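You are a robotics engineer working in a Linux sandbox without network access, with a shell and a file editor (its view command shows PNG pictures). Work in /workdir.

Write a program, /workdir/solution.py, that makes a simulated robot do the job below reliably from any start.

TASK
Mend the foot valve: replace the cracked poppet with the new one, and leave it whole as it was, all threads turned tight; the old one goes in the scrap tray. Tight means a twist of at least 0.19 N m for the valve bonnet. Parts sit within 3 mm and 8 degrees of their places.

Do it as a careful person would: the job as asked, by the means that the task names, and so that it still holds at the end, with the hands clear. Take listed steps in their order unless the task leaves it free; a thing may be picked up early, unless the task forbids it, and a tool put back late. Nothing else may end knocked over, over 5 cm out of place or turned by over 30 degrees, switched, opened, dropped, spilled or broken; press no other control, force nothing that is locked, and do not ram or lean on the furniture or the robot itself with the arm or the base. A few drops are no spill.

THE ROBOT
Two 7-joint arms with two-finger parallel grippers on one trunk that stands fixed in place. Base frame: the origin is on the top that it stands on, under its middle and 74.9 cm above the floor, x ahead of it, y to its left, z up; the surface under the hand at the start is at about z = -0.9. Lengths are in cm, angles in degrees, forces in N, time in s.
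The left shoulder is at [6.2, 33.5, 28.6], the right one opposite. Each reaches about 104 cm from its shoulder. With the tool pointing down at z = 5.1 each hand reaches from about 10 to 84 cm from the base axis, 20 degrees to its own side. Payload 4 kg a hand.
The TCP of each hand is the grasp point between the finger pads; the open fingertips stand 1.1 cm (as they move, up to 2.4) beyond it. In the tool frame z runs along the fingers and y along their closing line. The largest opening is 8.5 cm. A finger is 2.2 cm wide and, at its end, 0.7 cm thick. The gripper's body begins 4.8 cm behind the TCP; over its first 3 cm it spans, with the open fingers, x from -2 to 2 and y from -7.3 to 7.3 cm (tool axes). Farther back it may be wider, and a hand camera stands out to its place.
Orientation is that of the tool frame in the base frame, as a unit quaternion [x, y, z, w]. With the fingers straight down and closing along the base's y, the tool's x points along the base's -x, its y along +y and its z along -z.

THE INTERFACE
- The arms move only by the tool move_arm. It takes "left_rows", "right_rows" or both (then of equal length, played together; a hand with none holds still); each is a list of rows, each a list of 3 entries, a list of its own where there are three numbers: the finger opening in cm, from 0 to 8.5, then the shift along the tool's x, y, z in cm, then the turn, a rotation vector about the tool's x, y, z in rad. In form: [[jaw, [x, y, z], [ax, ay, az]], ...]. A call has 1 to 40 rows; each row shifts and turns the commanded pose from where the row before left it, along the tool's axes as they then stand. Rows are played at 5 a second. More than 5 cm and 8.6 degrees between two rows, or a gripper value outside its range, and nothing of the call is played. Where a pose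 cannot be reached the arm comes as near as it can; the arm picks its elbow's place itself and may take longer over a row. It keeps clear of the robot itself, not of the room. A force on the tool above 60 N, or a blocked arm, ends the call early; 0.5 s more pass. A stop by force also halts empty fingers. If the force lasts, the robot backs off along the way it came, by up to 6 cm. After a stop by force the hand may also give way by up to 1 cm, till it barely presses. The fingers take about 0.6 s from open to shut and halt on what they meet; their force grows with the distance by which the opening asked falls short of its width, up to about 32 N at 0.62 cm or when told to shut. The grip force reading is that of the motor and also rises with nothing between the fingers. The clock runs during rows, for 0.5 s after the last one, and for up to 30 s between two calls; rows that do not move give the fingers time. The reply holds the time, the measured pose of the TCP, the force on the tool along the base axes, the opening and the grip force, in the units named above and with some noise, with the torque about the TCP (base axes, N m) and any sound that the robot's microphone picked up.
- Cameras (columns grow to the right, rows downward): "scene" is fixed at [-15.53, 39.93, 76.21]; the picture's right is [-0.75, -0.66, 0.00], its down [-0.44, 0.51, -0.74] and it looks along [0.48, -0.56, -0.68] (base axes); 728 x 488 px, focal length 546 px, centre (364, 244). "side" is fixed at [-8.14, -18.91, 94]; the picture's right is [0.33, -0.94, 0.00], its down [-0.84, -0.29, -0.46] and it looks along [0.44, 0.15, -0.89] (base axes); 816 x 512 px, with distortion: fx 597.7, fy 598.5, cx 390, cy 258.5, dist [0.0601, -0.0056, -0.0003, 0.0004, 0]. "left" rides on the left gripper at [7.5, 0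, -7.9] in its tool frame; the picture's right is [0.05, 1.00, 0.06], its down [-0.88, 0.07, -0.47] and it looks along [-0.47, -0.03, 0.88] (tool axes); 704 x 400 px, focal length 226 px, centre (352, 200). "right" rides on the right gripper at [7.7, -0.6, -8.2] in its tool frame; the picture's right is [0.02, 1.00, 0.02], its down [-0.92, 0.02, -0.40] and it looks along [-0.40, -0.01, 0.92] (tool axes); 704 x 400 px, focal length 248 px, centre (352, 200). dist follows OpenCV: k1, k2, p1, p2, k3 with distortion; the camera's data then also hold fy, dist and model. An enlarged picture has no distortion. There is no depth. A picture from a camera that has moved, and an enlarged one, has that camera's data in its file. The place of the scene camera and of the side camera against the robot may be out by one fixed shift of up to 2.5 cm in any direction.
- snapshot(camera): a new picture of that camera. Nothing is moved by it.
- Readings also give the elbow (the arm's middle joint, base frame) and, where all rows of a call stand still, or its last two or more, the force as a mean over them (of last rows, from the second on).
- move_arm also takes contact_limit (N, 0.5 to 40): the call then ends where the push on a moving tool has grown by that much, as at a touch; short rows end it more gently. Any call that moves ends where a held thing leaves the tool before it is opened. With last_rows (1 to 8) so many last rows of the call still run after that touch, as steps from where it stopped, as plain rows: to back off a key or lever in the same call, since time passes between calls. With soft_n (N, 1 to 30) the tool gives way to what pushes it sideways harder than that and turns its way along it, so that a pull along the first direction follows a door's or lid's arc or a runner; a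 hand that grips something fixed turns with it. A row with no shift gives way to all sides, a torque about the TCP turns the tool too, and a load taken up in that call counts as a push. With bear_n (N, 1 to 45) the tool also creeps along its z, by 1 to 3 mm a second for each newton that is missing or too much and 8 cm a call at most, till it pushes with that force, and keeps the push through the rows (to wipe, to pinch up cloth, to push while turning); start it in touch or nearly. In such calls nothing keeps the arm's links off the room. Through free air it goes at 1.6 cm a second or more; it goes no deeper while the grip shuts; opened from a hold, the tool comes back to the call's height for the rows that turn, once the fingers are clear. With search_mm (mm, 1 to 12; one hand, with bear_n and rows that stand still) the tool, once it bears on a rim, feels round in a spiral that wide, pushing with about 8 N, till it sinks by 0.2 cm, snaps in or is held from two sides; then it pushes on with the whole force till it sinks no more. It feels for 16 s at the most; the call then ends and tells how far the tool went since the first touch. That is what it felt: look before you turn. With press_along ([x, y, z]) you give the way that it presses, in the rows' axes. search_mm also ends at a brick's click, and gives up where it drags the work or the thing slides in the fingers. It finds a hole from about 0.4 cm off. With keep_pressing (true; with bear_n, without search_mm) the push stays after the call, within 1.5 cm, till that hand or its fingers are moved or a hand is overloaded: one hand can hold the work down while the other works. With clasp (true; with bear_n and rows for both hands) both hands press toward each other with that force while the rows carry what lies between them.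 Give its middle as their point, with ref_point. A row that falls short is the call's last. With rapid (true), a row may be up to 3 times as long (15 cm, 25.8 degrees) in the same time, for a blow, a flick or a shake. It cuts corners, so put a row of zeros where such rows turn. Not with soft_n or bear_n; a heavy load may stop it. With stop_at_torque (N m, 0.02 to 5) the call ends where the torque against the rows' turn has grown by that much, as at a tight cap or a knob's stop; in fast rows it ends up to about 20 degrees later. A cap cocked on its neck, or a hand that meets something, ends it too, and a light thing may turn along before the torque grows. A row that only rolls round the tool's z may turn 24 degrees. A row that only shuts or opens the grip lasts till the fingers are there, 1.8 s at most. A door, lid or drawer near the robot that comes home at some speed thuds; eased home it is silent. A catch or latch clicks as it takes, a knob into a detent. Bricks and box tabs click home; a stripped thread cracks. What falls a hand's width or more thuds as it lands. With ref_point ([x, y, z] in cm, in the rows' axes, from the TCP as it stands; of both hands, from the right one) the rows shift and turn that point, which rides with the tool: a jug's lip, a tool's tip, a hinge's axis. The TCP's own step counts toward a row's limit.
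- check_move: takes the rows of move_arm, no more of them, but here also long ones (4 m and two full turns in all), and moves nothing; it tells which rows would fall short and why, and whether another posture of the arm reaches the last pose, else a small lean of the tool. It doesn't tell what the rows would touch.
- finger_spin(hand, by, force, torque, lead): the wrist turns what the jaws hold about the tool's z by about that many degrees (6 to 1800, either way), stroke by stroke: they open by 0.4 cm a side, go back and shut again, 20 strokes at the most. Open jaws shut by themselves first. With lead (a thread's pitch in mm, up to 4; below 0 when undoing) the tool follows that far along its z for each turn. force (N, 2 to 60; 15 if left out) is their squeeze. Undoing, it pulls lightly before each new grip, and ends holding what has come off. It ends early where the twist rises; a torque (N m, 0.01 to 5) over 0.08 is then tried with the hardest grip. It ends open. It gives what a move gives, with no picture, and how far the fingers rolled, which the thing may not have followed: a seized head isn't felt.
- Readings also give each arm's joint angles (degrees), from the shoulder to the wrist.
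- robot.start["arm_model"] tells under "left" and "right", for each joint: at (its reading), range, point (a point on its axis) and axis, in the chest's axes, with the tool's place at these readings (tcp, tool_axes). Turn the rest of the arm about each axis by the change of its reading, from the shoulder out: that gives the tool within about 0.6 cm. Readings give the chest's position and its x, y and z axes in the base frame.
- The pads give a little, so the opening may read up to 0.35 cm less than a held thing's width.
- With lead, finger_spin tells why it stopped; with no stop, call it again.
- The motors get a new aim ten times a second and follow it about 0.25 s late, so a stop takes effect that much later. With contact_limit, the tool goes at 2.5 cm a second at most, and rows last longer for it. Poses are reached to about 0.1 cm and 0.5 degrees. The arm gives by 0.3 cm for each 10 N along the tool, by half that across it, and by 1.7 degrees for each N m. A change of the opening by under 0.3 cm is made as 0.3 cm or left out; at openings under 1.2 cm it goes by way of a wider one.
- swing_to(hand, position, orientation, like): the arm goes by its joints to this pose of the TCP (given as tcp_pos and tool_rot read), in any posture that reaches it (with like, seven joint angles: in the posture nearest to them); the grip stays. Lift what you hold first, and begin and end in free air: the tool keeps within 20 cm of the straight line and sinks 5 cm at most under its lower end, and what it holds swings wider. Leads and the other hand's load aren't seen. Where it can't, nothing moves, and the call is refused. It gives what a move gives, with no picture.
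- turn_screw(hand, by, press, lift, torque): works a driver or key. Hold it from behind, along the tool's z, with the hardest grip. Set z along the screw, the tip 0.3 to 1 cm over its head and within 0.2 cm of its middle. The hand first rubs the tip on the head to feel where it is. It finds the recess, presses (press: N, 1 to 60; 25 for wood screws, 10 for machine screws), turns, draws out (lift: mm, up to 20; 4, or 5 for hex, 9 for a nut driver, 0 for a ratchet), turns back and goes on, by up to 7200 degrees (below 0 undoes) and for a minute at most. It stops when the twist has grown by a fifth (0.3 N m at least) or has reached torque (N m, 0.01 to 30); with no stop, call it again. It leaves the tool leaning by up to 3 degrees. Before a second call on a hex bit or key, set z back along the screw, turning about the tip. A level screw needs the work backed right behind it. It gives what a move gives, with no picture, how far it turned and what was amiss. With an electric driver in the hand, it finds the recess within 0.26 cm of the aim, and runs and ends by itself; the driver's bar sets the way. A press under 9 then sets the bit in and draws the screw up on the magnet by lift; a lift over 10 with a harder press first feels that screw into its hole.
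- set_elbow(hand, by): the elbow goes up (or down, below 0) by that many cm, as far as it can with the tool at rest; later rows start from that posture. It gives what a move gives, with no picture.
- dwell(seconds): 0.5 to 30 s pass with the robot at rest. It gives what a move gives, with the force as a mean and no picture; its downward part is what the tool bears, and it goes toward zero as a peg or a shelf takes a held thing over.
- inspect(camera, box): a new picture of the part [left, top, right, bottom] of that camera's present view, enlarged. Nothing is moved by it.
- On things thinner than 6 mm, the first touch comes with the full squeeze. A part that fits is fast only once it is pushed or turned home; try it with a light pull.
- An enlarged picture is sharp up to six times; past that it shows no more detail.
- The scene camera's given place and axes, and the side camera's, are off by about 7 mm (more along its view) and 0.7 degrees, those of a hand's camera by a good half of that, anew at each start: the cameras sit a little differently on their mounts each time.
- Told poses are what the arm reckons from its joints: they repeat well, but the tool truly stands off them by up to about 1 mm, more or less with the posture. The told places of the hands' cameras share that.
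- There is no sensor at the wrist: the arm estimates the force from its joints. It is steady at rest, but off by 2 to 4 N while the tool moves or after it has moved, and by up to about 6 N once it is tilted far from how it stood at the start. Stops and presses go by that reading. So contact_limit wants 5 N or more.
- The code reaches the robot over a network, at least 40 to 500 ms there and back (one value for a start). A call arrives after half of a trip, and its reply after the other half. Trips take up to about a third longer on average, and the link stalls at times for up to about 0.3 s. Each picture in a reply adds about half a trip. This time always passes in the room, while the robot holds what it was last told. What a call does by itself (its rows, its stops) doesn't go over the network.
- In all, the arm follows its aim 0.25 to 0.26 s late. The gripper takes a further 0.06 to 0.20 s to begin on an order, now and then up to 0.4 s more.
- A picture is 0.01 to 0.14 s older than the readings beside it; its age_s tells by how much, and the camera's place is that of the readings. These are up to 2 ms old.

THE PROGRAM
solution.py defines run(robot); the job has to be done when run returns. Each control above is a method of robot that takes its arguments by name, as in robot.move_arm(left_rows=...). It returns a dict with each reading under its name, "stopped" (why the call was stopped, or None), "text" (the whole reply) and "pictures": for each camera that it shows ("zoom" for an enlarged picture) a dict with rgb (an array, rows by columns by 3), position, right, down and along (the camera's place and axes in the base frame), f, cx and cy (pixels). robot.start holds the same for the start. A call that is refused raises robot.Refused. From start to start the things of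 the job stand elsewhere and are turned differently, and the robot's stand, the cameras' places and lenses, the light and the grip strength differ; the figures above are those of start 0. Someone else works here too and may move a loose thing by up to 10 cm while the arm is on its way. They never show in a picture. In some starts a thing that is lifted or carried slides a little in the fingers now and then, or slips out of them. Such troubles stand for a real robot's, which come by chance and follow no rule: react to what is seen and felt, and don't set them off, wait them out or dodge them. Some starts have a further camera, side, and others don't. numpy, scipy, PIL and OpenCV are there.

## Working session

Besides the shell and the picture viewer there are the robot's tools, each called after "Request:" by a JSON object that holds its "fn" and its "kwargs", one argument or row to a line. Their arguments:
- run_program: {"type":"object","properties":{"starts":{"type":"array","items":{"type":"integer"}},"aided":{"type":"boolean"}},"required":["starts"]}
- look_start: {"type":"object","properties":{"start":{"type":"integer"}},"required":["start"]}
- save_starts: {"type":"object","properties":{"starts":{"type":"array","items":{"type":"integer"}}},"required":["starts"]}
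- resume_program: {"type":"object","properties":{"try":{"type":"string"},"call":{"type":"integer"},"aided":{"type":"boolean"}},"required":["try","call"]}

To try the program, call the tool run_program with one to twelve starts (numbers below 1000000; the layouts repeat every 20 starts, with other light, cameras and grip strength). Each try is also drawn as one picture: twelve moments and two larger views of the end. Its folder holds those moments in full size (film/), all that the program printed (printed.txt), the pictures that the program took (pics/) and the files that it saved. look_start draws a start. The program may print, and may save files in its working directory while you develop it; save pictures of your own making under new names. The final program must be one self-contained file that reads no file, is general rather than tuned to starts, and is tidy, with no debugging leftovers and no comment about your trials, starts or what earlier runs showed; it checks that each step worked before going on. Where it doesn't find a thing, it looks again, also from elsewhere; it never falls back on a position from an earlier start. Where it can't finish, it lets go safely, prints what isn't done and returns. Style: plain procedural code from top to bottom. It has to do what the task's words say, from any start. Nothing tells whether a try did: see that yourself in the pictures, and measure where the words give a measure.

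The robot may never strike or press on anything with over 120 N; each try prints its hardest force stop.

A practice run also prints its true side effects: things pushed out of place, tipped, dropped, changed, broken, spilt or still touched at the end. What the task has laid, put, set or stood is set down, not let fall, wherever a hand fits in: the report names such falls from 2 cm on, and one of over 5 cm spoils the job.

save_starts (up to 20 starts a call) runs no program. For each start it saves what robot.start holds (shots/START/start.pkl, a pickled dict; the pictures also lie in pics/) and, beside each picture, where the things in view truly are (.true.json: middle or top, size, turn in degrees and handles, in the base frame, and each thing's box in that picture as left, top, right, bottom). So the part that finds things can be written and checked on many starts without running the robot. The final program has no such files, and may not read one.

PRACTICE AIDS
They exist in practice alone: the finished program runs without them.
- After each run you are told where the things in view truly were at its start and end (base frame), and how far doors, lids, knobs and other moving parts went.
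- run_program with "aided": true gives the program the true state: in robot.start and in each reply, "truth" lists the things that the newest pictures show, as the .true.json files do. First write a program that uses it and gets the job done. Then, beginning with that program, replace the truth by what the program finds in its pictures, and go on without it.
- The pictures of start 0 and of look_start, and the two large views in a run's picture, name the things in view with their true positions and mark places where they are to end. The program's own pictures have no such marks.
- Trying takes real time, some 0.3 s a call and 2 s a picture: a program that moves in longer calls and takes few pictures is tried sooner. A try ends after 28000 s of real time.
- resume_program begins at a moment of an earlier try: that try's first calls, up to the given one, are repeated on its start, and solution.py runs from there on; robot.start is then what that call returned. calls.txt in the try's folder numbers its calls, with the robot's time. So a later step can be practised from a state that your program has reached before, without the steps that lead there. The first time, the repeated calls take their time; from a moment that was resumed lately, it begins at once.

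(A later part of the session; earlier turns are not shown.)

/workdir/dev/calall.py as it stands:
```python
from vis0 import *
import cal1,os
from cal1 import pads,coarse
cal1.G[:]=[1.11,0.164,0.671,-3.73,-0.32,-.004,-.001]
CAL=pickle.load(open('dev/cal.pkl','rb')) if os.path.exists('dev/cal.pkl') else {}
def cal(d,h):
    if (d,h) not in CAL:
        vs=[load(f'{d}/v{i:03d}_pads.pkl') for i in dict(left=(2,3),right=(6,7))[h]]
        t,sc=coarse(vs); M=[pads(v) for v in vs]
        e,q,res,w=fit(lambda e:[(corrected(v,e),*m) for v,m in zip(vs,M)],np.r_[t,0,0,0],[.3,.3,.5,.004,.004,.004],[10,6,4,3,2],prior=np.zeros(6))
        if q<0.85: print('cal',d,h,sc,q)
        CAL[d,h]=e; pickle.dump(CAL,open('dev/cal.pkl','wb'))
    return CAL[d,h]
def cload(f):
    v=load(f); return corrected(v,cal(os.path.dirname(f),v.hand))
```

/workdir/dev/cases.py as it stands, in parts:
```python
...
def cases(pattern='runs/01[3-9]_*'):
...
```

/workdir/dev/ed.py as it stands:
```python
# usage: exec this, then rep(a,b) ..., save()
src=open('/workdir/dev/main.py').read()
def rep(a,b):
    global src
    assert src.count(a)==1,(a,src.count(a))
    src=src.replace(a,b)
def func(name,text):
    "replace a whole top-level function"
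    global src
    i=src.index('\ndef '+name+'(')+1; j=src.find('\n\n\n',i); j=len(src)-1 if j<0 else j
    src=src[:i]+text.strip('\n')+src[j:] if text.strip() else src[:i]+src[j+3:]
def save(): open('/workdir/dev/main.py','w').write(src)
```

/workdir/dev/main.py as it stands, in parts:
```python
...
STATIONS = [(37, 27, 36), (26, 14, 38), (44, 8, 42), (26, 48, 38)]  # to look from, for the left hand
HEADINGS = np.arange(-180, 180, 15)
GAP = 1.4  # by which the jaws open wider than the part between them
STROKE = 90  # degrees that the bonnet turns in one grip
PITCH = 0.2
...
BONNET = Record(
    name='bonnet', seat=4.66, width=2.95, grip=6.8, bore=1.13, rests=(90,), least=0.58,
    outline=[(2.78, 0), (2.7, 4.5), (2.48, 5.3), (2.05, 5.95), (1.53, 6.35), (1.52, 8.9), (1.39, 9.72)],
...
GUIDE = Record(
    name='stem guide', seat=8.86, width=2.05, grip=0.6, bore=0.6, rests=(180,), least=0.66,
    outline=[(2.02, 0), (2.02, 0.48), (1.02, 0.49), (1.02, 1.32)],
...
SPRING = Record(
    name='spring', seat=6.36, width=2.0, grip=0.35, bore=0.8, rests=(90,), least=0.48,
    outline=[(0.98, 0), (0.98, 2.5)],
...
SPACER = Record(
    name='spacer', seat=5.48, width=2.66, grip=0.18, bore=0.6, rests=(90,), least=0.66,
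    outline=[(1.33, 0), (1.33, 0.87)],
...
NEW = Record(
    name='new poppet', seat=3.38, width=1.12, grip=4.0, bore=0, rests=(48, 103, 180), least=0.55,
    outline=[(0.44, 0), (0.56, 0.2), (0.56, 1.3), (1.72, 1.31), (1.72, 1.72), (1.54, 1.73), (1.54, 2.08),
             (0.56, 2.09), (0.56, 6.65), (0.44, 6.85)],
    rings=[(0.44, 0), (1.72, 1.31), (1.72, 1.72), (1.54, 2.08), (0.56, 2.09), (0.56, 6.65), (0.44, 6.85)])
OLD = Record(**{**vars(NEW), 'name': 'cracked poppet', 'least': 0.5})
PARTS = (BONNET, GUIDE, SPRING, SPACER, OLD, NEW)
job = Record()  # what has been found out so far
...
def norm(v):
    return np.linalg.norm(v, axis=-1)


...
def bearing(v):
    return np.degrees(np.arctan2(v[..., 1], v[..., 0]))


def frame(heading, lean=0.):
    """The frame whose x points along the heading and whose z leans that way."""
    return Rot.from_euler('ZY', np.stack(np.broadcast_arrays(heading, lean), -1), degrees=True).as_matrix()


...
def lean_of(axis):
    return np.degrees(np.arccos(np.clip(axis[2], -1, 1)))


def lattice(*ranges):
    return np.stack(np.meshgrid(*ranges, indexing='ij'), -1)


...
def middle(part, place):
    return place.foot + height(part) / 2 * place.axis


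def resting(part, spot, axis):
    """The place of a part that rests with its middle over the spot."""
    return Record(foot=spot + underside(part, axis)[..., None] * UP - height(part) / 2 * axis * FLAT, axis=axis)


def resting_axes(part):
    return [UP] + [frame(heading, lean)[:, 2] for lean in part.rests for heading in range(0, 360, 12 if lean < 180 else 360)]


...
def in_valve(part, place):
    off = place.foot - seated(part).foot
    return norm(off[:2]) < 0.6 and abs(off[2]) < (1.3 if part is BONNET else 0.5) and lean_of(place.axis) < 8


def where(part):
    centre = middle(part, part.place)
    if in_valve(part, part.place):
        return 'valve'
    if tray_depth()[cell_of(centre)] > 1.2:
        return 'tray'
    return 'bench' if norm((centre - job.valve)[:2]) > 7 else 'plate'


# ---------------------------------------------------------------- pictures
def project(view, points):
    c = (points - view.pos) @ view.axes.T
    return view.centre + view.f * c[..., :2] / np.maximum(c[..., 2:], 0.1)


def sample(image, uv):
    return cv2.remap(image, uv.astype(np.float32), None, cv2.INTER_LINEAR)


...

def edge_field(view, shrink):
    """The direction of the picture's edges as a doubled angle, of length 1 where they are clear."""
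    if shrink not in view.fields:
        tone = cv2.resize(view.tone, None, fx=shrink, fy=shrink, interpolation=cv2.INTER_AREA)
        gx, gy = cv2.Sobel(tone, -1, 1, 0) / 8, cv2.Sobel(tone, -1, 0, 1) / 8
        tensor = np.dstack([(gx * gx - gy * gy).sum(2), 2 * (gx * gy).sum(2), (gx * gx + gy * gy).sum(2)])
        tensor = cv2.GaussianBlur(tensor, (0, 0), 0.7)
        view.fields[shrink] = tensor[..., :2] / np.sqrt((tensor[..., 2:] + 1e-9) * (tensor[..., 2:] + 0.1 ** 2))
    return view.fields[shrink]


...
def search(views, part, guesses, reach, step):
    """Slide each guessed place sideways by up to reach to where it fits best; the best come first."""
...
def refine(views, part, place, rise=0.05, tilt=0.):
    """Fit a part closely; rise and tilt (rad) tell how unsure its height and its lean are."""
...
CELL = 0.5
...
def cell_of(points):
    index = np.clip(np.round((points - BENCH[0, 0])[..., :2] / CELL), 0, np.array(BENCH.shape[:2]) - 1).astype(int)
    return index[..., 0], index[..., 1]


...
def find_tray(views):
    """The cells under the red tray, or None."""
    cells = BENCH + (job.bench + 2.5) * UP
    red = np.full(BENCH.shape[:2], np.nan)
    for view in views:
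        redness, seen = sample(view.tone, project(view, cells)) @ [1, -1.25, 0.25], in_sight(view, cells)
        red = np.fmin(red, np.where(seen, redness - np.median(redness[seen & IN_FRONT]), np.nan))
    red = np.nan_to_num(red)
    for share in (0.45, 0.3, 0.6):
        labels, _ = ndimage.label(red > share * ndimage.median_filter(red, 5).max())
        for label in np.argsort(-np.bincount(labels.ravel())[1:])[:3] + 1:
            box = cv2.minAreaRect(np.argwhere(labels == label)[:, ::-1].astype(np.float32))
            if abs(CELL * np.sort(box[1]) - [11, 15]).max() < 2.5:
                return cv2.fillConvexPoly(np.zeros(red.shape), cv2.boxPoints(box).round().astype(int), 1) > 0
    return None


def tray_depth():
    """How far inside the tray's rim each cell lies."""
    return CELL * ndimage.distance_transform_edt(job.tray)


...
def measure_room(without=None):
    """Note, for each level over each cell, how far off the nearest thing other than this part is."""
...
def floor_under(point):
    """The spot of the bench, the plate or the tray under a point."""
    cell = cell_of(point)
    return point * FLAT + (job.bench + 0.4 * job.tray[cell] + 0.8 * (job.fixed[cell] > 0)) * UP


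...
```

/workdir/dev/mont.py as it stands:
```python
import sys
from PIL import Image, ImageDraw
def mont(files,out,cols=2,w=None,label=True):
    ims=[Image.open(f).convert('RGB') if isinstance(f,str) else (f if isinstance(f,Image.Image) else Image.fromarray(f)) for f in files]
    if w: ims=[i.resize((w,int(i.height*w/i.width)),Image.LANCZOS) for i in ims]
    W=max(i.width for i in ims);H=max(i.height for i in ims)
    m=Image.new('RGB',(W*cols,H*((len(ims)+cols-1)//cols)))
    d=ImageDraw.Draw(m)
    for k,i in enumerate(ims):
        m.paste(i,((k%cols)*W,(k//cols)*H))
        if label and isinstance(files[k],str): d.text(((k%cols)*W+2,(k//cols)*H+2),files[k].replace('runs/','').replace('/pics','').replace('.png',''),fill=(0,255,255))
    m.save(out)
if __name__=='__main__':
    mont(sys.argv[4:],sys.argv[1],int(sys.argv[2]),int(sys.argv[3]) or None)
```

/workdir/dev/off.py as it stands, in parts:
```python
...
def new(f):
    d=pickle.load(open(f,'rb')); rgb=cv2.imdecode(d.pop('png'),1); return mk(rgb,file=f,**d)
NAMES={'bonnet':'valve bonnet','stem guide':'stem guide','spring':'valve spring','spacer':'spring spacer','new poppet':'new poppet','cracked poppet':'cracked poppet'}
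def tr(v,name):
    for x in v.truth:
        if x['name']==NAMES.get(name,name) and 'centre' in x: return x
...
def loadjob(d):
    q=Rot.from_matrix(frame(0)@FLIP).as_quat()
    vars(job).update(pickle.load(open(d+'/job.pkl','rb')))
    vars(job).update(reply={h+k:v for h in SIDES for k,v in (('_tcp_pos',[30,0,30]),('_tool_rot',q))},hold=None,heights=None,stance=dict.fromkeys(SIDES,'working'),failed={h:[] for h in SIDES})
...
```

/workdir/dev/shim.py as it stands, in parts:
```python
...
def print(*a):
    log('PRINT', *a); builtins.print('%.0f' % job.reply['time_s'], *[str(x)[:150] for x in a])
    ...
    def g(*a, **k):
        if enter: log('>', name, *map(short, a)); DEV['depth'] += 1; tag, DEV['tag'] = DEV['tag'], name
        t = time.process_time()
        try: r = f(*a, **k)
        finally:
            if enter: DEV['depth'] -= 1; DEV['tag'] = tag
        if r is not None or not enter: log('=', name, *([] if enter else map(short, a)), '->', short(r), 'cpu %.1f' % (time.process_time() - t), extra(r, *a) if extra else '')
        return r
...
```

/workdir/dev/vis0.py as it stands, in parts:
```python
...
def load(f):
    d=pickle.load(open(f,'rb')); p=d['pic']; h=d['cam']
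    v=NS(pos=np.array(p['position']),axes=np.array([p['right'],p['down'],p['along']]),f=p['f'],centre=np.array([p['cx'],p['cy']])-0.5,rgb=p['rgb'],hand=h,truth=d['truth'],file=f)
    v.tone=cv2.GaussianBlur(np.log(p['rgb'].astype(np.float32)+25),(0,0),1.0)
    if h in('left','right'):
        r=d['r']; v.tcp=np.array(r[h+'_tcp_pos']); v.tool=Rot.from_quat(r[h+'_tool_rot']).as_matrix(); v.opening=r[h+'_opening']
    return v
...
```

View /tmp/maps.png

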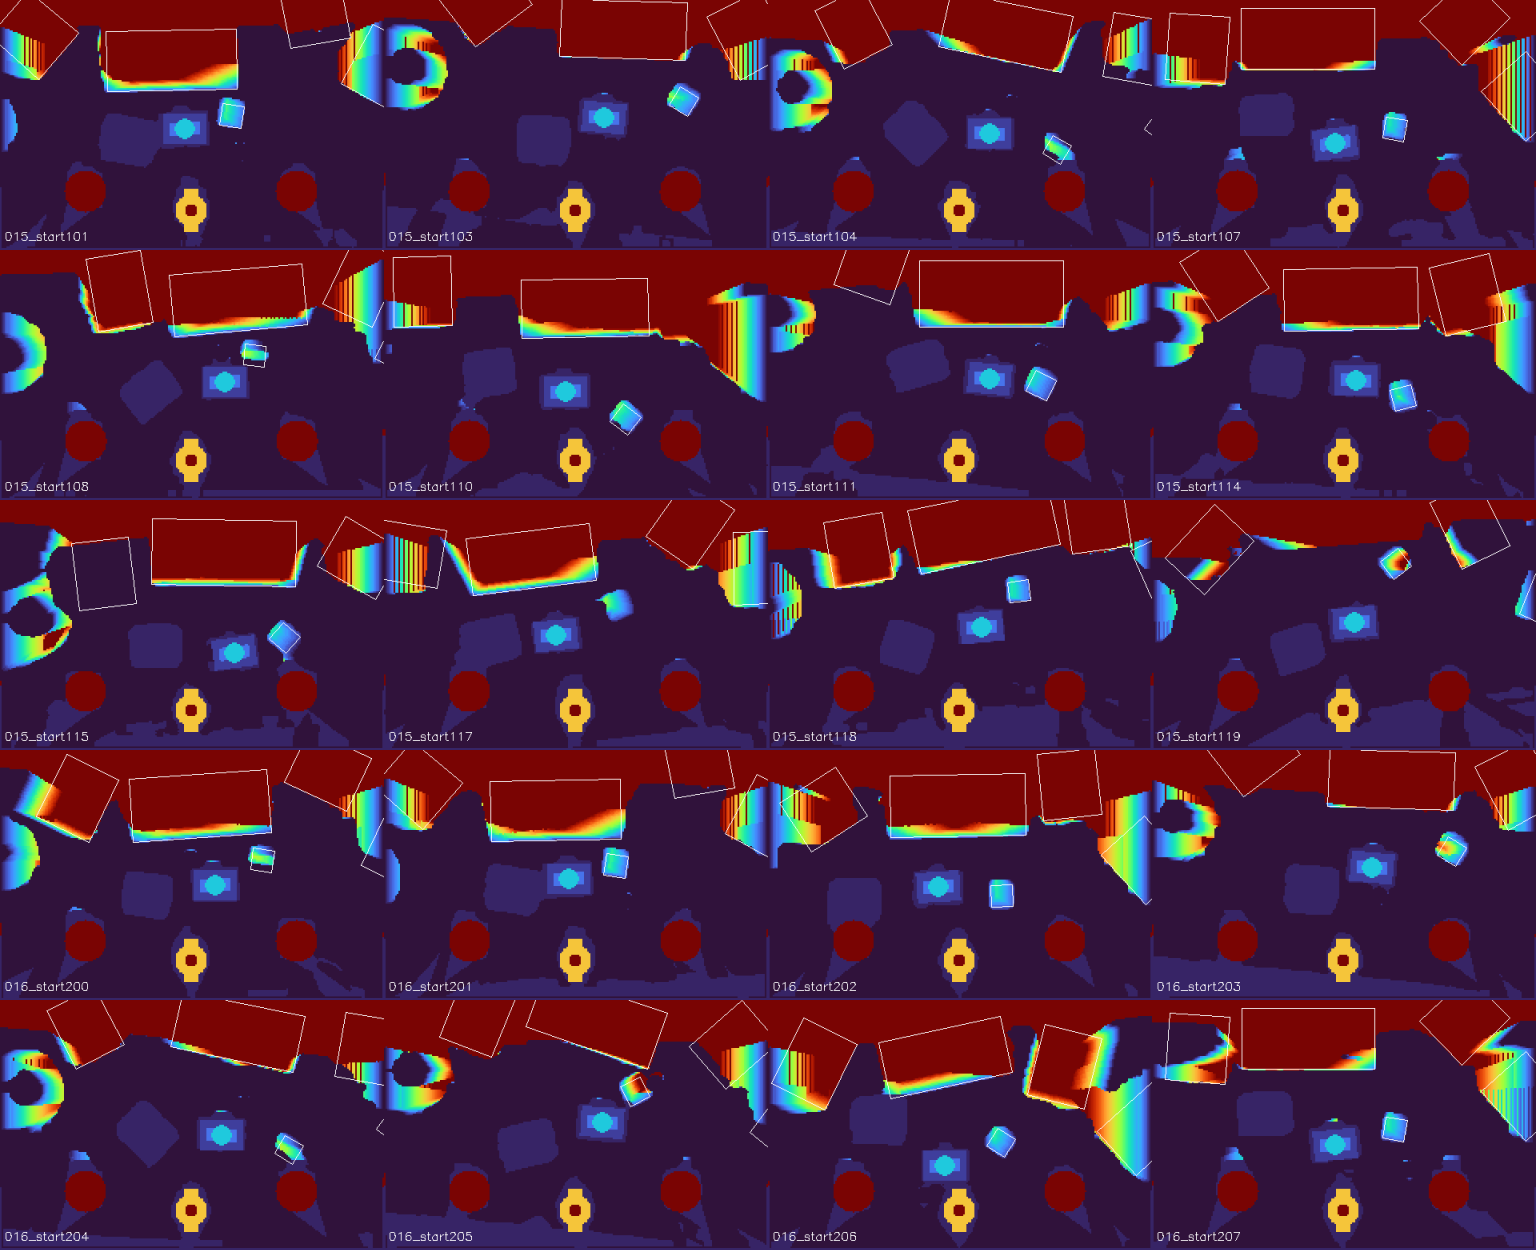

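```bash
cd /workdir && cat > /tmp/e1.py <<'E'
exec(open('/workdir/dev/ed.py').read())
# thresholds
rep("rests=(90,), least=0.58,","rests=(90,), least=0.5,")
rep("rests=(180,), least=0.66,","rests=(180,), least=0.62,")
rep("rests=(90,), least=0.48,","rests=(90,), least=0.43,")
rep("bore=0.6, rests=(90,), least=0.66,","bore=0.6, rests=(90,), least=0.64,")
rep("rests=(48, 103, 180), least=0.55,","rests=(48, 103, 180), least=0.5,")
rep("'name': 'cracked poppet', 'least': 0.5}","'name': 'cracked poppet', 'rests': (48, 103), 'least': 0.42}")
func('is_it','''
def seal_redness(view, place):
    turn = frame(bearing(place.axis), lean_of(place.axis))
    outward = np.array([turn @ frame(angle)[:, 0] for angle in range(0, 360, 10)])
    outward = outward[np.argsort(outward @ (place.foot - view.pos))[:12]]
    seal = place.foot + job.size * (1.58 * outward + 1.52 * place.axis)
    return np.median(sample(view.tone, project(view, seal[None])) @ REDNESS)


def is_it(views, part, place):
    """Does the part fit well enough? The poppets differ only in colour: the new one's seal is red."""
    if place.score < part.least or part.bore:
        return place.score >= part.least
    redness = max(seal_redness(view, place) for view in views)
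    return redness > 0.24 if part is NEW else redness < 0.32
''')
rep("sample(view.tone, project(view, cells)) @ [1, -1.25, 0.25], in_sight","sample(view.tone, project(view, cells)) @ REDNESS, in_sight")
rep("HEADINGS = np.arange(-180, 180, 15)\n","HEADINGS = np.arange(-180, 180, 15)\nREDNESS = np.array([1, -1.25, 0.25])  # of the logarithms of red, green and blue; brass comes to about 0\n")
func('where','''
def where(part):
    centre, depth = middle(part, part.place), tray_depth()
    if in_valve(part, part.place):
        return 'valve'
    if depth[cell_of(centre)] > 1.2 and depth[cell_of(part.place.foot)] and depth[cell_of(2 * centre - part.place.foot)]:
        return 'tray'
    return 'bench' if norm((centre - job.valve)[:2]) > 7 else 'plate'
''')
save()
E
python /tmp/e1.py && cat > /tmp/c1.py <<'E'
exec(open('/workdir/dev/off.py').read())
from cases import cases
BY={p.name:p for p in PARTS}
out={}
for c in cases():
    if c['kind'] not in('1v','2v') or 'poppet' not in c['part'] or c['score']<0.4 or c['err'] is None or c['err']>1: continue
    vs=[new(f) for f in c['files']]; job.size=vs[0].state['size']
    r=max(seal_redness(v,Record(foot=c['foot'],axis=c['axis']/norm(c['axis']))) for v in vs)
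    out.setdefault((c['part'],c['kind']),[]).append((round(float(r),2),c['run'][14:]))
for k,v in out.items(): print(k,len(v),sorted(v)[:7],sorted(v)[-5:])
E
python /tmp/c1.py
```

```text
('new poppet', '1v') 41 [(0.32, '205'), (0.5, '202'), (0.53, '115'), (0.53, '201'), (0.54, '16'), (0.55, '206'), (0.55, '206')] [(0.78, '204'), (0.82, '204'), (0.87, '208'), (1.0, '200'), (1.07, '0')]
('new poppet', '2v') 33 [(0.52, '115'), (0.62, '206'), (0.64, '13'), (0.68, '202'), (0.68, '206'), (0.69, '104'), (0.7, '201')] [(0.88, '107'), (0.9, '208'), (0.95, '200'), (0.99, '118'), (1.05, '0')]
('cracked poppet', '1v') 10 [(0.02, '201'), (0.02, '201'), (0.04, '201'), (0.07, '2'), (0.08, '203'), (0.09, '2'), (0.09, '200')] [(0.09, '2'), (0.09, '200'), (0.1, '200'), (0.11, '208'), (0.11, '208')]
('cracked poppet', '2v') 8 [(0.06, '201'), (0.07, '2'), (0.08, '2'), (0.09, '207'), (0.1, '203'), (0.11, '200'), (0.13, '208')] [(0.09, '207'), (0.1, '203'), (0.11, '200'), (0.13, '208'), (0.14, '208')]
```

```bash
cd /workdir && cat > /tmp/r1.py <<'E'
exec(open('/workdir/dev/off.py').read())
from cases import cases
cv2.setNumThreads(1)
C=cases(); BY={p.name:p for p in PARTS}
ef0=edge_field
def ef1(view, shrink):
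    if shrink not in view.fields:
        gx, gy = cv2.Sobel(view.tone, -1, 1, 0) / 8, cv2.Sobel(view.tone, -1, 0, 1) / 8
        tensor = np.dstack([(gx * gx - gy * gy).sum(2), 2 * (gx * gy).sum(2), (gx * gx + gy * gy).sum(2)])
        tensor = cv2.GaussianBlur(cv2.resize(tensor, None, fx=shrink, fy=shrink, interpolation=cv2.INTER_AREA), (0, 0), 0.7)
        view.fields[shrink] = tensor[..., :2] / np.sqrt((tensor[..., 2:] + 1e-9) * (tensor[..., 2:] + 0.1 ** 2))
    return view.fields[shrink]
seen=set(); n=0; R=[]
for c in C:
    if c['kind']!='tile': continue
    d=pickle.load(open(c['files'][0],'rb')); part=BY[c['part']]; t=tr(Record(truth=d['truth']),part.name)
    if not t: continue
    T=np.array(t['centre']); tile=c['tile']
    if abs(T-tile)[0]>9 or abs(T-tile)[1]>15: continue
    key=(c['run'],tuple(T.round()),tuple(d['tcp'].round()))
    if key in seen: continue
    seen.add(key); n+=1
    if n%2!=int(sys.argv[1]): continue
    v=new(c['files'][0]); loadjob(c['run']); measure_room(); out=[]
    spots = [floor_under(spot) for spot in tile + lattice([-6, 0, 6], [-12, -6, 0, 6, 12], [0]).reshape(-1, 3)]
    guesses = [resting(part, spot, axis) for spot in spots for axis in resting_axes(part)]
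    others=[np.array(x['centre']) for x in v.truth if 'centre' in x and x is not t and x['name'] in NAMES.values()]
    for edge_field in (ef0,ef1):
        v.fields={}
        G=search([v],part,guesses,3,0.25)
        M=np.array([middle(part,g) for g in G])
        sight=np.array([job.room[(*cell_of(P),np.clip(np.round((P[:,2]-job.bench)/CELL),0,70).astype(int))].min() for P in [m+(v.pos-m)/(v.pos-m)[2]*(job.bench-m[2]+np.arange(0,25,0.5))[:,None] for m in M]])
        out.append(dict(M=M,s=np.array([g.score for g in G]),sight=sight,cl=job.clutter[cell_of(M)]))
    R.append(dict(f=c['files'][0],part=part.name,T=T,tilt=t['tilt'],others=others,out=out))
pickle.dump(R,open(f'/tmp/R{sys.argv[1]}.pkl','wb'))
E
export OMP_NUM_THREADS=1 OPENBLAS_NUM_THREADS=1; time (python /tmp/r1.py 0 & python /tmp/r1.py 1; wait)
```

```text
real	4m43.760s
user	9m2.963s
sys	0m6.360s
```

```bash
cd /workdir && cat > /tmp/r2.py <<'E'
import pickle,numpy as np
R=sorted(pickle.load(open('/tmp/R0.pkl','rb'))+pickle.load(open('/tmp/R1.pkl','rb')),key=lambda r:(r['part'],r['f']))
nr=lambda v:np.linalg.norm(v,axis=-1)
def rank(r,o,bonus):
    s=o['s']+bonus*(o['sight']>0.5); taken=[]
    for i in np.argsort(-s):
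        m=o['M'][i]
        if o['cl'][i]>=25 or any(nr(m-p)<2 for p in r['others']) or any(nr(m-p)<2 for p in taken): continue
        if nr((m-r['T'])[:2])<2: return len(taken),round(float(o['s'][i]),2)
        taken.append(m)
    return 99,0
tot=np.zeros(4)
for r in R:
    k=[rank(r,o,b) for o in r['out'] for b in (0,0.15)]
    tot+=[x[0]<4 for x in k]
    if max(x[0] for x in k)>0: print(r['f'][14:-9],r['part'],r['T'],r['tilt'],k)
print(len(R),tot)
for p in set(r['part'] for r in R): print(p,[sorted(rank(r,r['out'][j],0)[1] for r in R if r['part']==p)[:5] for j in (0,1)])
E
python /tmp/r2.py
```

```text
12/w038 bonnet [31.4  7.2  4.4] 0 [(4, 0.36), (0, 0.36), (5, 0.3), (0, 0.3)]
200/w032 bonnet [ 22.2 -30.4   1.8] 90 [(99, 0), (99, 0), (99, 0), (99, 0)]
204/w326 bonnet [34.1  5.8  1.8] 90 [(99, 0), (99, 0), (99, 0), (99, 0)]
209/w034 bonnet [  3.  -24.    2.2] 90 [(99, 0), (99, 0), (99, 0), (99, 0)]
2/w028 cracked poppet [20.7 21.7  3.2] 0 [(44, 0.22), (13, 0.22), (43, 0.18), (7, 0.2)]
2/w033 cracked poppet [15.5 20.   1. ] 103 [(15, 0.28), (4, 0.28), (15, 0.26), (3, 0.26)]
200/w049 cracked poppet [19.8 17.   0.8] 103 [(99, 0), (99, 0), (99, 0), (99, 0)]
200/w085 cracked poppet [19.8 17.   0.8] 103 [(3, 0.38), (14, 0.38), (3, 0.32), (19, 0.32)]
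200/w114 cracked poppet [19.8 17.   0.8] 103 [(52, 0.18), (69, 0.18), (46, 0.17), (70, 0.17)]
200/w135 cracked poppet [19.8 17.   0.8] 103 [(36, 0.22), (66, 0.22), (28, 0.2), (63, 0.2)]
200/w161 cracked poppet [19.8 17.   0.8] 103 [(99, 0), (99, 0), (99, 0), (99, 0)]
200/w187 cracked poppet [19.8 17.   0.8] 103 [(7, 0.3), (17, 0.3), (6, 0.28), (16, 0.28)]
201/w182 cracked poppet [25.8 18.2  2.6] 60 [(7, 0.33), (18, 0.33), (7, 0.29), (19, 0.29)]
201/w220 cracked poppet [25.8 18.2  2.6] 60 [(51, 0.19), (69, 0.19), (45, 0.17), (67, 0.17)]
203/w032 cracked poppet [22.1  9.1  3.8] 0 [(99, 0), (99, 0), (99, 0), (99, 0)]
208/w043 cracked poppet [22.3  9.3  2.9] 0 [(1, 0.4), (10, 0.4), (3, 0.34), (14, 0.34)]
208/w109 cracked poppet [22.3  9.3  2.9] 0 [(8, 0.31), (40, 0.31), (13, 0.26), (48, 0.26)]
208/w139 cracked poppet [22.3  9.3  2.9] 0 [(13, 0.31), (39, 0.31), (5, 0.31), (33, 0.31)]
208/w171 cracked poppet [22.3  9.3  2.9] 0 [(0, 0.42), (2, 0.42), (3, 0.36), (12, 0.36)]
208/w201 cracked poppet [22.3  9.3  2.9] 0 [(7, 0.31), (37, 0.31), (25, 0.22), (62, 0.22)]
0/w023 new poppet [31.7  0.   2.5] 0 [(21, 0.21), (5, 0.21), (19, 0.19), (4, 0.19)]
6/w015 new poppet [ 4.6 10.6  2.8] 0 [(14, 0.3), (4, 0.3), (13, 0.27), (5, 0.25)]
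12/w015 new poppet [15.9 -5.2  3. ] 0 [(52, 0.15), (25, 0.15), (23, 0.19), (5, 0.19)]
13/w015 new poppet [10.4  2.4  3.4] 0 [(99, 0), (99, 0), (99, 0), (99, 0)]
14/w028 new poppet [ 12.4 -26.7   2.7] 0 [(44, 0.15), (75, 0.15), (36, 0.14), (63, 0.14)]
14/w108 new poppet [ 12.4 -26.7   2.7] 0 [(99, 0), (99, 0), (99, 0), (99, 0)]
16/w015 new poppet [  9.1 -14.2   3.4] 0 [(50, 0.19), (17, 0.19), (18, 0.23), (8, 0.23)]
2/w015 new poppet [19.4 12.   4. ] 0 [(19, 0.26), (45, 0.26), (17, 0.24), (41, 0.24)]
5/w054 new poppet [ 39.5 -25.    3. ] 0 [(1, 0.29), (1, 0.24), (4, 0.23), (1, 0.23)]
101/w051 new poppet [ 18.4 -15.2   3.2] 0 [(10, 0.19), (5, 0.19), (5, 0.2), (2, 0.2)]
103/w015 new poppet [ 20.2 -11.1   3.4] 0 [(44, 0.19), (13, 0.19), (33, 0.17), (8, 0.17)]
104/w023 new poppet [ 33.1 -16.7   2.5] 0 [(6, 0.2), (4, 0.2), (6, 0.19), (4, 0.19)]
107/w047 new poppet [ 12.8 -20.5   2.8] 0 [(5, 0.25), (2, 0.25), (14, 0.2), (3, 0.2)]
108/w023 new poppet [33.4 -9.6  2.5] 0 [(99, 0), (15, 0.15), (49, 0.12), (14, 0.13)]
115/w015 new poppet [17.9 -6.3  3.5] 0 [(7, 0.32), (8, 0.28), (4, 0.3), (4, 0.24)]
117/w023 new poppet [31.7 -7.3  2.5] 0 [(19, 0.24), (14, 0.19), (19, 0.23), (15, 0.17)]
118/w019 new poppet [ 11.2 -17.3   2.7] 0 [(29, 0.21), (7, 0.21), (99, 0), (99, 0)]
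119/w015 new poppet [ 22.5 -15.1   2.7] 0 [(49, 0.2), (16, 0.2), (46, 0.17), (12, 0.17)]
200/w023 new poppet [31.7  0.   2.5] 0 [(11, 0.24), (3, 0.24), (14, 0.21), (3, 0.21)]
201/w051 new poppet [ 18.4 -15.2   3.2] 0 [(99, 0), (99, 0), (9, 0.15), (6, 0.15)]
201/w231 new poppet [15.9  2.3  1. ] 103 [(54, 0.15), (31, 0.15), (39, 0.16), (19, 0.16)]
202/w015 new poppet [19.4 12.   4. ] 0 [(19, 0.26), (42, 0.26), (15, 0.24), (32, 0.24)]
202/w042 new poppet [19.4 12.   4. ] 0 [(23, 0.24), (55, 0.24), (21, 0.22), (48, 0.22)]
202/w060 new poppet [19.4 12.   4. ] 0 [(21, 0.23), (59, 0.23), (21, 0.2), (59, 0.2)]
202/w077 new poppet [19.4 12.   4. ] 0 [(99, 0), (30, 0.31), (46, 0.17), (86, 0.17)]
202/w100 new poppet [19.4 12.   4. ] 0 [(23, 0.24), (66, 0.24), (27, 0.2), (65, 0.2)]
203/w015 new poppet [ 20.2 -11.1   3.4] 0 [(12, 0.28), (1, 0.28), (10, 0.26), (1, 0.26)]
204/w023 new poppet [ 33.1 -16.7   2.5] 0 [(6, 0.2), (6, 0.2), (99, 0), (99, 0)]
204/w129 new poppet [ 32.9 -16.8   2.5] 0 [(12, 0.28), (5, 0.28), (9, 0.27), (4, 0.27)]
205/w053 new poppet [ 39.5 -25.    3. ] 0 [(2, 0.25), (4, 0.25), (4, 0.2), (18, 0.2)]
205/w239 new poppet [ 39.5 -25.1   3. ] 0 [(15, 0.23), (36, 0.23), (25, 0.17), (74, 0.17)]
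206/w015 new poppet [ 4.6 10.6  2.8] 0 [(17, 0.27), (4, 0.27), (69, 0.1), (31, 0.1)]
207/w046 new poppet [ 12.8 -20.5   2.8] 0 [(99, 0), (99, 0), (17, 0.18), (14, 0.12)]
207/w237 new poppet [ 17.9 -26.1   0.7] 103 [(3, 0.29), (2, 0.29), (3, 0.26), (2, 0.26)]
207/w270 new poppet [ 17.9 -26.1   0.7] 103 [(5, 0.24), (2, 0.24), (99, 0), (99, 0)]
207/w345 new poppet [ 17.9 -26.1   0.7] 103 [(6, 0.24), (1, 0.24), (6, 0.21), (1, 0.21)]
208/w019 new poppet [33.4 -9.6  2.5] 0 [(69, 0.12), (32, 0.12), (67, 0.11), (27, 0.11)]
6/w029 spacer [ 33.3 -16.2  -0.2] 180 [(10, 0.37), (4, 0.37), (8, 0.33), (3, 0.33)]
201/w177 spacer [ 22.2 -16.4   0. ] 0 [(14, 0.36), (11, 0.36), (14, 0.33), (9, 0.33)]
203/w027 spacer [23.1 26.4  0.3] 0 [(6, 0.35), (1, 0.35), (5, 0.35), (1, 0.35)]
204/w122 spacer [36.1 -6.  -0.5] 0 [(99, 0), (99, 0), (99, 0), (99, 0)]
204/w138 spacer [32.4 -7.1 -0.5] 0 [(22, 0.35), (16, 0.35), (14, 0.33), (10, 0.33)]
205/w232 spacer [14.7  1.4 -0.1] 0 [(99, 0), (99, 0), (15, 0.27), (12, 0.27)]
206/w032 spacer [ 15.9 -25.   -0.2] 0 [(99, 0), (99, 0), (99, 0), (99, 0)]
206/w046 spacer [ 17.7 -22.7  -0.2] 180 [(99, 0), (99, 0), (99, 0), (99, 0)]
207/w082 spacer [37.2  0.2 -0.2] 0 [(10, 0.39), (3, 0.39), (7, 0.36), (2, 0.36)]
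207/w124 spacer [37.2  0.2 -0.2] 0 [(99, 0), (99, 0), (99, 0), (99, 0)]
207/w154 spacer [37.2  0.2 -0.2] 0 [(99, 0), (99, 0), (99, 0), (99, 0)]
207/w190 spacer [37.2  0.2 -0.2] 0 [(11, 0.4), (7, 0.4), (6, 0.4), (4, 0.4)]
208/w038 spacer [31.  21.6 -0.4] 0 [(3, 0.42), (1, 0.42), (3, 0.37), (1, 0.37)]
209/w082 spacer [ 15.2 -26.4   9.8] 23 [(17, 0.4), (18, 0.4), (16, 0.36), (17, 0.36)]
209/w110 spacer [ 21.3 -29.   -0.1] 180 [(18, 0.42), (21, 0.42), (99, 0), (99, 0)]
209/w115 spacer [ 21.3 -29.   -0.1] 180 [(29, 0.18), (42, 0.18), (99, 0), (99, 0)]
209/w135 spacer [ 21.1 -30.2  -0.1] 180 [(99, 0), (99, 0), (99, 0), (99, 0)]
108/w032 spring [29.9 24.   0.4] 0 [(99, 0), (99, 0), (99, 0), (99, 0)]
200/w042 spring [ 22.1 -17.2   0.3] 180 [(99, 0), (99, 0), (99, 0), (99, 0)]
201/w063 spring [16.   5.7  0.7] 90 [(99, 0), (99, 0), (99, 0), (99, 0)]
201/w087 spring [16.   5.7  0.7] 90 [(99, 0), (99, 0), (99, 0), (99, 0)]
201/w111 spring [16.   5.7  0.7] 90 [(99, 0), (99, 0), (99, 0), (99, 0)]
201/w149 spring [16.   5.7  0.7] 90 [(99, 0), (99, 0), (99, 0), (99, 0)]
201/w172 spring [16.   5.7  0.7] 90 [(99, 0), (99, 0), (99, 0), (99, 0)]
201/w254 spring [-0.8 19.9  0.7] 90 [(99, 0), (99, 0), (99, 0), (99, 0)]
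201/w260 spring [ 3.1 26.8  0.7] 90 [(99, 0), (99, 0), (99, 0), (99, 0)]
201/w290 spring [ 3.1 26.8  0.7] 90 [(99, 0), (99, 0), (99, 0), (99, 0)]
204/w035 spring [ 34.9 -27.9   0.1] 90 [(99, 0), (99, 0), (99, 0), (99, 0)]
204/w063 spring [ 34.9 -27.9   0.1] 90 [(99, 0), (99, 0), (99, 0), (99, 0)]
204/w087 spring [ 34.9 -27.9   0.1] 90 [(99, 0), (99, 0), (99, 0), (99, 0)]
204/w117 spring [ 34.9 -27.9   0.1] 90 [(99, 0), (99, 0), (99, 0), (99, 0)]
204/w145 spring [ 35.8 -20.8   0.1] 90 [(99, 0), (99, 0), (99, 0), (99, 0)]
204/w195 spring [ 35.8 -20.8   0.1] 90 [(99, 0), (99, 0), (99, 0), (99, 0)]
204/w219 spring [ 35.8 -20.8   0.1] 90 [(99, 0), (99, 0), (99, 0), (99, 0)]
204/w308 spring [ 35.8 -20.8   0.1] 90 [(99, 0), (99, 0), (99, 0), (99, 0)]
205/w095 spring [20.9 -6.   0.5] 90 [(99, 0), (99, 0), (99, 0), (99, 0)]
205/w114 spring [20.9 -6.   0.5] 90 [(99, 0), (99, 0), (99, 0), (99, 0)]
206/w027 spring [28.8 12.9  0.4] 90 [(99, 0), (99, 0), (99, 0), (99, 0)]
206/w172 spring [28.8 12.9  0.4] 90 [(99, 0), (99, 0), (99, 0), (99, 0)]
206/w178 spring [27.1  9.3  0.4] 90 [(99, 0), (99, 0), (99, 0), (99, 0)]
206/w210 spring [27.1  9.3  0.4] 90 [(99, 0), (99, 0), (99, 0), (99, 0)]
206/w230 spring [27.1  9.3  0.4] 90 [(99, 0), (99, 0), (99, 0), (99, 0)]
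206/w252 spring [27.1  9.3  0.4] 90 [(99, 0), (99, 0), (99, 0), (99, 0)]
206/w272 spring [27.1  9.3  0.4] 90 [(99, 0), (99, 0), (99, 0), (99, 0)]
207/w055 spring [25.2  2.7  1.4] 0 [(99, 0), (99, 0), (99, 0), (99, 0)]
207/w060 spring [25.2  2.7  1.4] 0 [(99, 0), (99, 0), (99, 0), (99, 0)]
208/w031 spring [ 20.1 -27.9   0.2] 90 [(99, 0), (99, 0), (99, 0), (99, 0)]
209/w060 spring [ 35.1 -21.6   0.5] 90 [(99, 0), (99, 0), (99, 0), (99, 0)]
200/w037 stem guide [24.  28.  -0.2] 0 [(99, 0), (99, 0), (99, 0), (99, 0)]
204/w030 stem guide [15.3  1.9 -0.3] 0 [(99, 0), (99, 0), (99, 0), (99, 0)]
204/w317 stem guide [14.7  2.  -0.3] 0 [(99, 0), (99, 0), (99, 0), (99, 0)]
205/w060 stem guide [34.6  6.   0.1] 0 [(99, 0), (99, 0), (99, 0), (99, 0)]
206/w022 stem guide [21.4  6.4  0. ] 0 [(99, 0), (99, 0), (99, 0), (99, 0)]
208/w026 stem guide [31.6  1.8 -0.2] 0 [(99, 0), (99, 0), (99, 0), (99, 0)]
209/w043 stem guide [24.4 11.4  0.1] 0 [(99, 0), (99, 0), (99, 0), (99, 0)]
115 [10. 15.  8. 16.]
new poppet [[0, 0, 0, 0, 0], [0, 0, 0, 0, 0]]
spring [[0, 0, 0, 0, 0], [0, 0, 0, 0, 0]]
bonnet [[0, 0, 0, 0.36], [0, 0, 0, 0.3]]
stem guide [[0, 0, 0, 0, 0], [0, 0, 0, 0, 0]]
cracked poppet [[0, 0, 0, 0.18, 0.19], [0, 0, 0, 0.17, 0.17]]
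spacer [[0, 0, 0, 0, 0], [0, 0, 0, 0, 0]]
```

```bash
cd /workdir && sed -i "s/^nr=/for r in R: r['others']=[p for p in r['others'] if abs(p-r['T']).max()>0]\nnr=/" /tmp/r2.py && python /tmp/r2.py
```

```text
204/w326 bonnet [34.1  5.8  1.8] 90 [(1, 0.43), (0, 0.43), (1, 0.37), (0, 0.37)]
209/w034 bonnet [  3.  -24.    2.2] 90 [(1, 0.49), (0, 0.49), (1, 0.44), (0, 0.44)]
200/w049 cracked poppet [19.8 17.   0.8] 103 [(1, 0.46), (4, 0.46), (1, 0.39), (4, 0.39)]
200/w085 cracked poppet [19.8 17.   0.8] 103 [(2, 0.47), (2, 0.47), (2, 0.41), (5, 0.41)]
200/w114 cracked poppet [19.8 17.   0.8] 103 [(1, 0.45), (3, 0.45), (1, 0.39), (4, 0.39)]
200/w135 cracked poppet [19.8 17.   0.8] 103 [(2, 0.4), (7, 0.4), (2, 0.36), (7, 0.36)]
200/w161 cracked poppet [19.8 17.   0.8] 103 [(3, 0.42), (7, 0.42), (2, 0.38), (9, 0.38)]
200/w187 cracked poppet [19.8 17.   0.8] 103 [(2, 0.36), (6, 0.36), (1, 0.33), (6, 0.33)]
208/w043 cracked poppet [22.3  9.3  2.9] 0 [(0, 0.55), (1, 0.55), (0, 0.5), (1, 0.5)]
103/w015 new poppet [ 20.2 -11.1   3.4] 0 [(1, 0.73), (0, 0.73), (1, 0.73), (0, 0.73)]
202/w042 new poppet [19.4 12.   4. ] 0 [(0, 0.75), (1, 0.75), (0, 0.73), (1, 0.73)]
202/w060 new poppet [19.4 12.   4. ] 0 [(1, 0.54), (1, 0.54), (1, 0.51), (1, 0.51)]
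202/w077 new poppet [19.4 12.   4. ] 0 [(0, 0.76), (1, 0.76), (0, 0.74), (1, 0.74)]
202/w100 new poppet [19.4 12.   4. ] 0 [(5, 0.33), (21, 0.33), (5, 0.32), (17, 0.32)]
203/w015 new poppet [ 20.2 -11.1   3.4] 0 [(1, 0.76), (0, 0.76), (1, 0.74), (0, 0.74)]
209/w082 spacer [ 15.2 -26.4   9.8] 23 [(17, 0.4), (18, 0.4), (16, 0.36), (17, 0.36)]
209/w115 spacer [ 21.3 -29.   -0.1] 180 [(0, 0.83), (1, 0.83), (0, 0.8), (1, 0.8)]
209/w135 spacer [ 21.1 -30.2  -0.1] 180 [(0, 0.79), (1, 0.79), (0, 0.75), (1, 0.75)]
201/w063 spring [16.   5.7  0.7] 90 [(3, 0.5), (0, 0.5), (1, 0.5), (0, 0.5)]
201/w087 spring [16.   5.7  0.7] 90 [(3, 0.44), (0, 0.44), (2, 0.46), (0, 0.46)]
201/w111 spring [16.   5.7  0.7] 90 [(3, 0.45), (0, 0.45), (0, 0.48), (0, 0.48)]
201/w149 spring [16.   5.7  0.7] 90 [(4, 0.38), (0, 0.38), (2, 0.42), (0, 0.42)]
201/w260 spring [ 3.1 26.8  0.7] 90 [(4, 0.27), (1, 0.27), (1, 0.35), (0, 0.35)]
204/w035 spring [ 34.9 -27.9   0.1] 90 [(2, 0.4), (1, 0.4), (1, 0.42), (1, 0.42)]
204/w063 spring [ 34.9 -27.9   0.1] 90 [(3, 0.34), (2, 0.34), (1, 0.38), (1, 0.38)]
204/w087 spring [ 34.9 -27.9   0.1] 90 [(3, 0.45), (1, 0.45), (2, 0.47), (1, 0.47)]
205/w095 spring [20.9 -6.   0.5] 90 [(6, 0.46), (0, 0.46), (3, 0.49), (0, 0.49)]
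206/w172 spring [28.8 12.9  0.4] 90 [(1, 0.41), (0, 0.41), (0, 0.42), (0, 0.42)]
206/w178 spring [27.1  9.3  0.4] 90 [(1, 0.44), (0, 0.44), (0, 0.45), (0, 0.45)]
206/w210 spring [27.1  9.3  0.4] 90 [(27, 0.21), (9, 0.21), (2, 0.34), (0, 0.34)]
206/w230 spring [27.1  9.3  0.4] 90 [(5, 0.4), (0, 0.4), (0, 0.42), (0, 0.42)]
206/w252 spring [27.1  9.3  0.4] 90 [(4, 0.4), (1, 0.4), (0, 0.45), (0, 0.45)]
206/w272 spring [27.1  9.3  0.4] 90 [(4, 0.42), (0, 0.42), (0, 0.44), (0, 0.44)]
208/w031 spring [ 20.1 -27.9   0.2] 90 [(2, 0.4), (0, 0.4), (0, 0.49), (0, 0.49)]
209/w060 spring [ 35.1 -21.6   0.5] 90 [(0, 0.53), (2, 0.53), (0, 0.55), (1, 0.55)]
115 [106. 108. 113. 107.]
bonnet [[0.43, 0.49, 0.62, 0.83], [0.37, 0.44, 0.57, 0.77]]
spacer [[0.4, 0.79, 0.79, 0.8, 0.83], [0.36, 0.75, 0.77, 0.77, 0.79]]
stem guide [[0.66, 0.68, 0.69, 0.7, 0.71], [0.64, 0.66, 0.66, 0.7, 0.71]]
new poppet [[0.33, 0.41, 0.48, 0.5, 0.51], [0.32, 0.37, 0.4, 0.45, 0.46]]
spring [[0.21, 0.27, 0.34, 0.37, 0.38], [0.34, 0.35, 0.37, 0.38, 0.42]]
cracked poppet [[0.36, 0.4, 0.42, 0.45, 0.46], [0.33, 0.36, 0.38, 0.39, 0.39]]
```

```bash
cd /workdir && cat > /tmp/e2.py <<'E'
exec(open('/workdir/dev/ed.py').read())
func('edge_field','''
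def edge_field(view, shrink):
    """The direction of the picture's edges as a doubled angle, of length 1 where they are clear."""
    if shrink not in view.fields:
        gx, gy = cv2.Sobel(view.tone, -1, 1, 0) / 8, cv2.Sobel(view.tone, -1, 0, 1) / 8
        tensor = np.dstack([(gx * gx - gy * gy).sum(2), 2 * (gx * gy).sum(2), (gx * gx + gy * gy).sum(2)])
        tensor = cv2.GaussianBlur(cv2.resize(tensor, None, fx=shrink, fy=shrink, interpolation=cv2.INTER_AREA), (0, 0), 0.7)
        view.fields[shrink] = tensor[..., :2] / np.sqrt((tensor[..., 2:] + 1e-9) * (tensor[..., 2:] + 0.1 ** 2))
    return view.fields[shrink]
''')
save()
E
python /tmp/e2.py; cat > /tmp/r3.py <<'E'
exec(open('/workdir/dev/off.py').read())
from cases import cases
cv2.setNumThreads(1)
BY={p.name:p for p in PARTS}
ef1=edge_field
def ef0(view, shrink):
    if shrink not in view.fields:
        tone = cv2.resize(view.tone, None, fx=shrink, fy=shrink, interpolation=cv2.INTER_AREA)
        gx, gy = cv2.Sobel(tone, -1, 1, 0) / 8, cv2.Sobel(tone, -1, 0, 1) / 8
        tensor = np.dstack([(gx * gx - gy * gy).sum(2), 2 * (gx * gy).sum(2), (gx * gx + gy * gy).sum(2)])
        tensor = cv2.GaussianBlur(tensor, (0, 0), 0.7)
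        view.fields[shrink] = tensor[..., :2] / np.sqrt((tensor[..., 2:] + 1e-9) * (tensor[..., 2:] + 0.1 ** 2))
    return view.fields[shrink]
R=[]
for c in [c for c in cases() if c['kind']!='tile'][int(sys.argv[1])::2]:
    part=BY[c['part']]
    if c['kind']=='1v' and c['score']<0.35: continue
    vs=[new(f) for f in c['files']]; vars(job).update(vs[0].state)
    pl=Record(foot=c['foot'],axis=c['axis']/norm(c['axis'])); c['s']=[]; c['d']=[]
    for edge_field in (ef0,ef1):
        for v in vs: v.fields={}
        if c['kind']=='locate':
            g=Record(foot=c['guess'][0],axis=c['guess'][1]/norm(c['guess'][1])); p=refine(vs,part,search(vs,part,[g],1.2,0.1)[0]); c['inv']=in_valve(part,g)
        else: p=refine(vs,part,pl)
        c['s'].append(p.score); c['d'].append(middle(part,p))
    R.append(c)
pickle.dump(R,open(f'/tmp/S{sys.argv[1]}.pkl','wb'))
E
export OMP_NUM_THREADS=1 OPENBLAS_NUM_THREADS=1; time (python /tmp/r3.py 0 & python /tmp/r3.py 1; wait)
cat > /tmp/r4.py <<'E'
import pickle,numpy as np
np.set_printoptions(precision=2,suppress=True,linewidth=200)
R=pickle.load(open('/tmp/S0.pkl','rb'))+pickle.load(open('/tmp/S1.pkl','rb'))
G={}
for c in R:
    if c['truth'] is None: continue
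    true=np.linalg.norm((c['d'][0]-c['truth'])[:2])<(1.2 if c['kind']=='1v' else 0.5)
    G.setdefault((c['part'],c['kind']+'V'*bool(c.get('inv')),bool(true)),[]).append(c)
for k in sorted(G):
    S=np.sort(np.array([c['s'] for c in G[k]]),0); S=S[:4] if k[2] else S[::-1][:4]
    e=np.array([[np.linalg.norm((d-c['truth'])[:2]) for d in c['d']] for c in G[k]])
    print(k,len(G[k]),S[:,0],S[:,1],('err',e.mean(0).round(3).tolist(),e.max(0)) if k[2] and k[1][0]=='l' else '')
E
python /tmp/r4.py
```

```text
('bonnet', '1v', False) 4 [0.53 0.45 0.33 0.33] [0.51 0.45 0.33 0.33] 
('bonnet', '1v', True) 4 [0.64 0.71 0.74 0.87] [0.64 0.71 0.74 0.87] 
('bonnet', '2v', False) 2 [0.41 0.29] [0.39 0.28] 
('bonnet', '2v', True) 5 [0.56 0.65 0.66 0.84] [0.53 0.59 0.64 0.8 ] 
('bonnet', 'locate', True) 50 [0.72 0.75 0.75 0.76] [0.68 0.7  0.7  0.73] ('err', [0.087, 0.088], array([0.2 , 0.21]))
('bonnet', 'locateV', True) 66 [0.69 0.69 0.73 0.74] [0.65 0.65 0.7  0.71] ('err', [0.083, 0.083], array([0.21, 0.21]))
('cracked poppet', '1v', False) 99 [0.87 0.84 0.82 0.81] [0.84 0.83 0.82 0.81] 
('cracked poppet', '1v', True) 10 [0.47 0.49 0.5  0.5 ] [0.47 0.49 0.5  0.5 ] 
('cracked poppet', '2v', False) 19 [0.46 0.46 0.46 0.45] [0.42 0.41 0.4  0.4 ] 
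('cracked poppet', '2v', True) 8 [0.4  0.55 0.68 0.69] [0.34 0.5  0.64 0.64] 
('cracked poppet', 'locate', True) 48 [0.52 0.59 0.63 0.65] [0.52 0.58 0.59 0.61] ('err', [0.129, 0.128], array([0.31, 0.31]))
('cracked poppet', 'locateV', True) 31 [0.7  0.73 0.73 0.73] [0.67 0.69 0.69 0.7 ] ('err', [0.071, 0.072], array([0.17, 0.17]))
('new poppet', '1v', False) 139 [0.84 0.79 0.78 0.78] [0.84 0.78 0.78 0.78] 
('new poppet', '1v', True) 42 [0.43 0.53 0.54 0.55] [0.36 0.53 0.54 0.55] 
('new poppet', '2v', False) 1 [0.33] [0.31] 
('new poppet', '2v', True) 33 [0.59 0.6  0.6  0.65] [0.54 0.55 0.56 0.58] 
('new poppet', 'locate', True) 34 [0.6  0.64 0.66 0.67] [0.55 0.57 0.59 0.59] ('err', [0.077, 0.076], array([0.15, 0.16]))
('new poppet', 'locateV', True) 23 [0.78 0.82 0.82 0.82] [0.75 0.77 0.78 0.79] ('err', [0.076, 0.076], array([0.14, 0.14]))
('spacer', '1v', False) 22 [0.69 0.69 0.67 0.67] [0.69 0.69 0.67 0.67] 
('spacer', '1v', True) 14 [0.87 0.87 0.89 0.89] [0.87 0.87 0.89 0.89] 
('spacer', '2v', False) 1 [0.43] [0.35] 
('spacer', '2v', True) 14 [0.48 0.48 0.82 0.85] [0.43 0.44 0.75 0.76] 
('spacer', 'locate', True) 44 [0.8  0.8  0.81 0.83] [0.72 0.73 0.74 0.74] ('err', [0.077, 0.075], array([0.23, 0.23]))
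('spacer', 'locateV', True) 50 [0.72 0.72 0.72 0.75] [0.64 0.65 0.66 0.66] ('err', [0.07, 0.068], array([0.15, 0.17]))
('spring', '1v', False) 31 [0.52 0.5  0.47 0.46] [0.52 0.5  0.47 0.46] 
('spring', '1v', True) 31 [0.41 0.43 0.44 0.45] [0.41 0.43 0.44 0.45] 
('spring', '2v', False) 2 [0.36 0.28] [0.3  0.25] 
('spring', '2v', True) 22 [0.47 0.49 0.5  0.5 ] [0.43 0.45 0.46 0.46] 
('spring', 'locate', False) 1 [0.21] [0.16] 
('spring', 'locate', True) 59 [0.21 0.21 0.21 0.5 ] [0.17 0.17 0.18 0.43] ('err', [0.098, 0.123], array([0.25, 1.12]))
('spring', 'locateV', True) 48 [0.56 0.57 0.58 0.59] [0.51 0.52 0.53 0.54] ('err', [0.075, 0.073], array([0.19, 0.18]))
('stem guide', '1v', True) 7 [0.77 0.79 0.84 0.85] [0.77 0.79 0.84 0.85] 
('stem guide', '2v', True) 9 [0.69 0.75 0.76 0.79] [0.58 0.68 0.7  0.72] 
('stem guide', 'locate', True) 42 [0.73 0.75 0.75 0.76] [0.63 0.67 0.67 0.68] ('err', [0.077, 0.076], array([0.19, 0.19]))
('stem guide', 'locateV', True) 50 [0.73 0.74 0.75 0.75] [0.65 0.69 0.69 0.69] ('err', [0.075, 0.072], array([0.2 , 0.22]))
real	1m15.066s
user	2m10.132s
sys	0m13.187s
```

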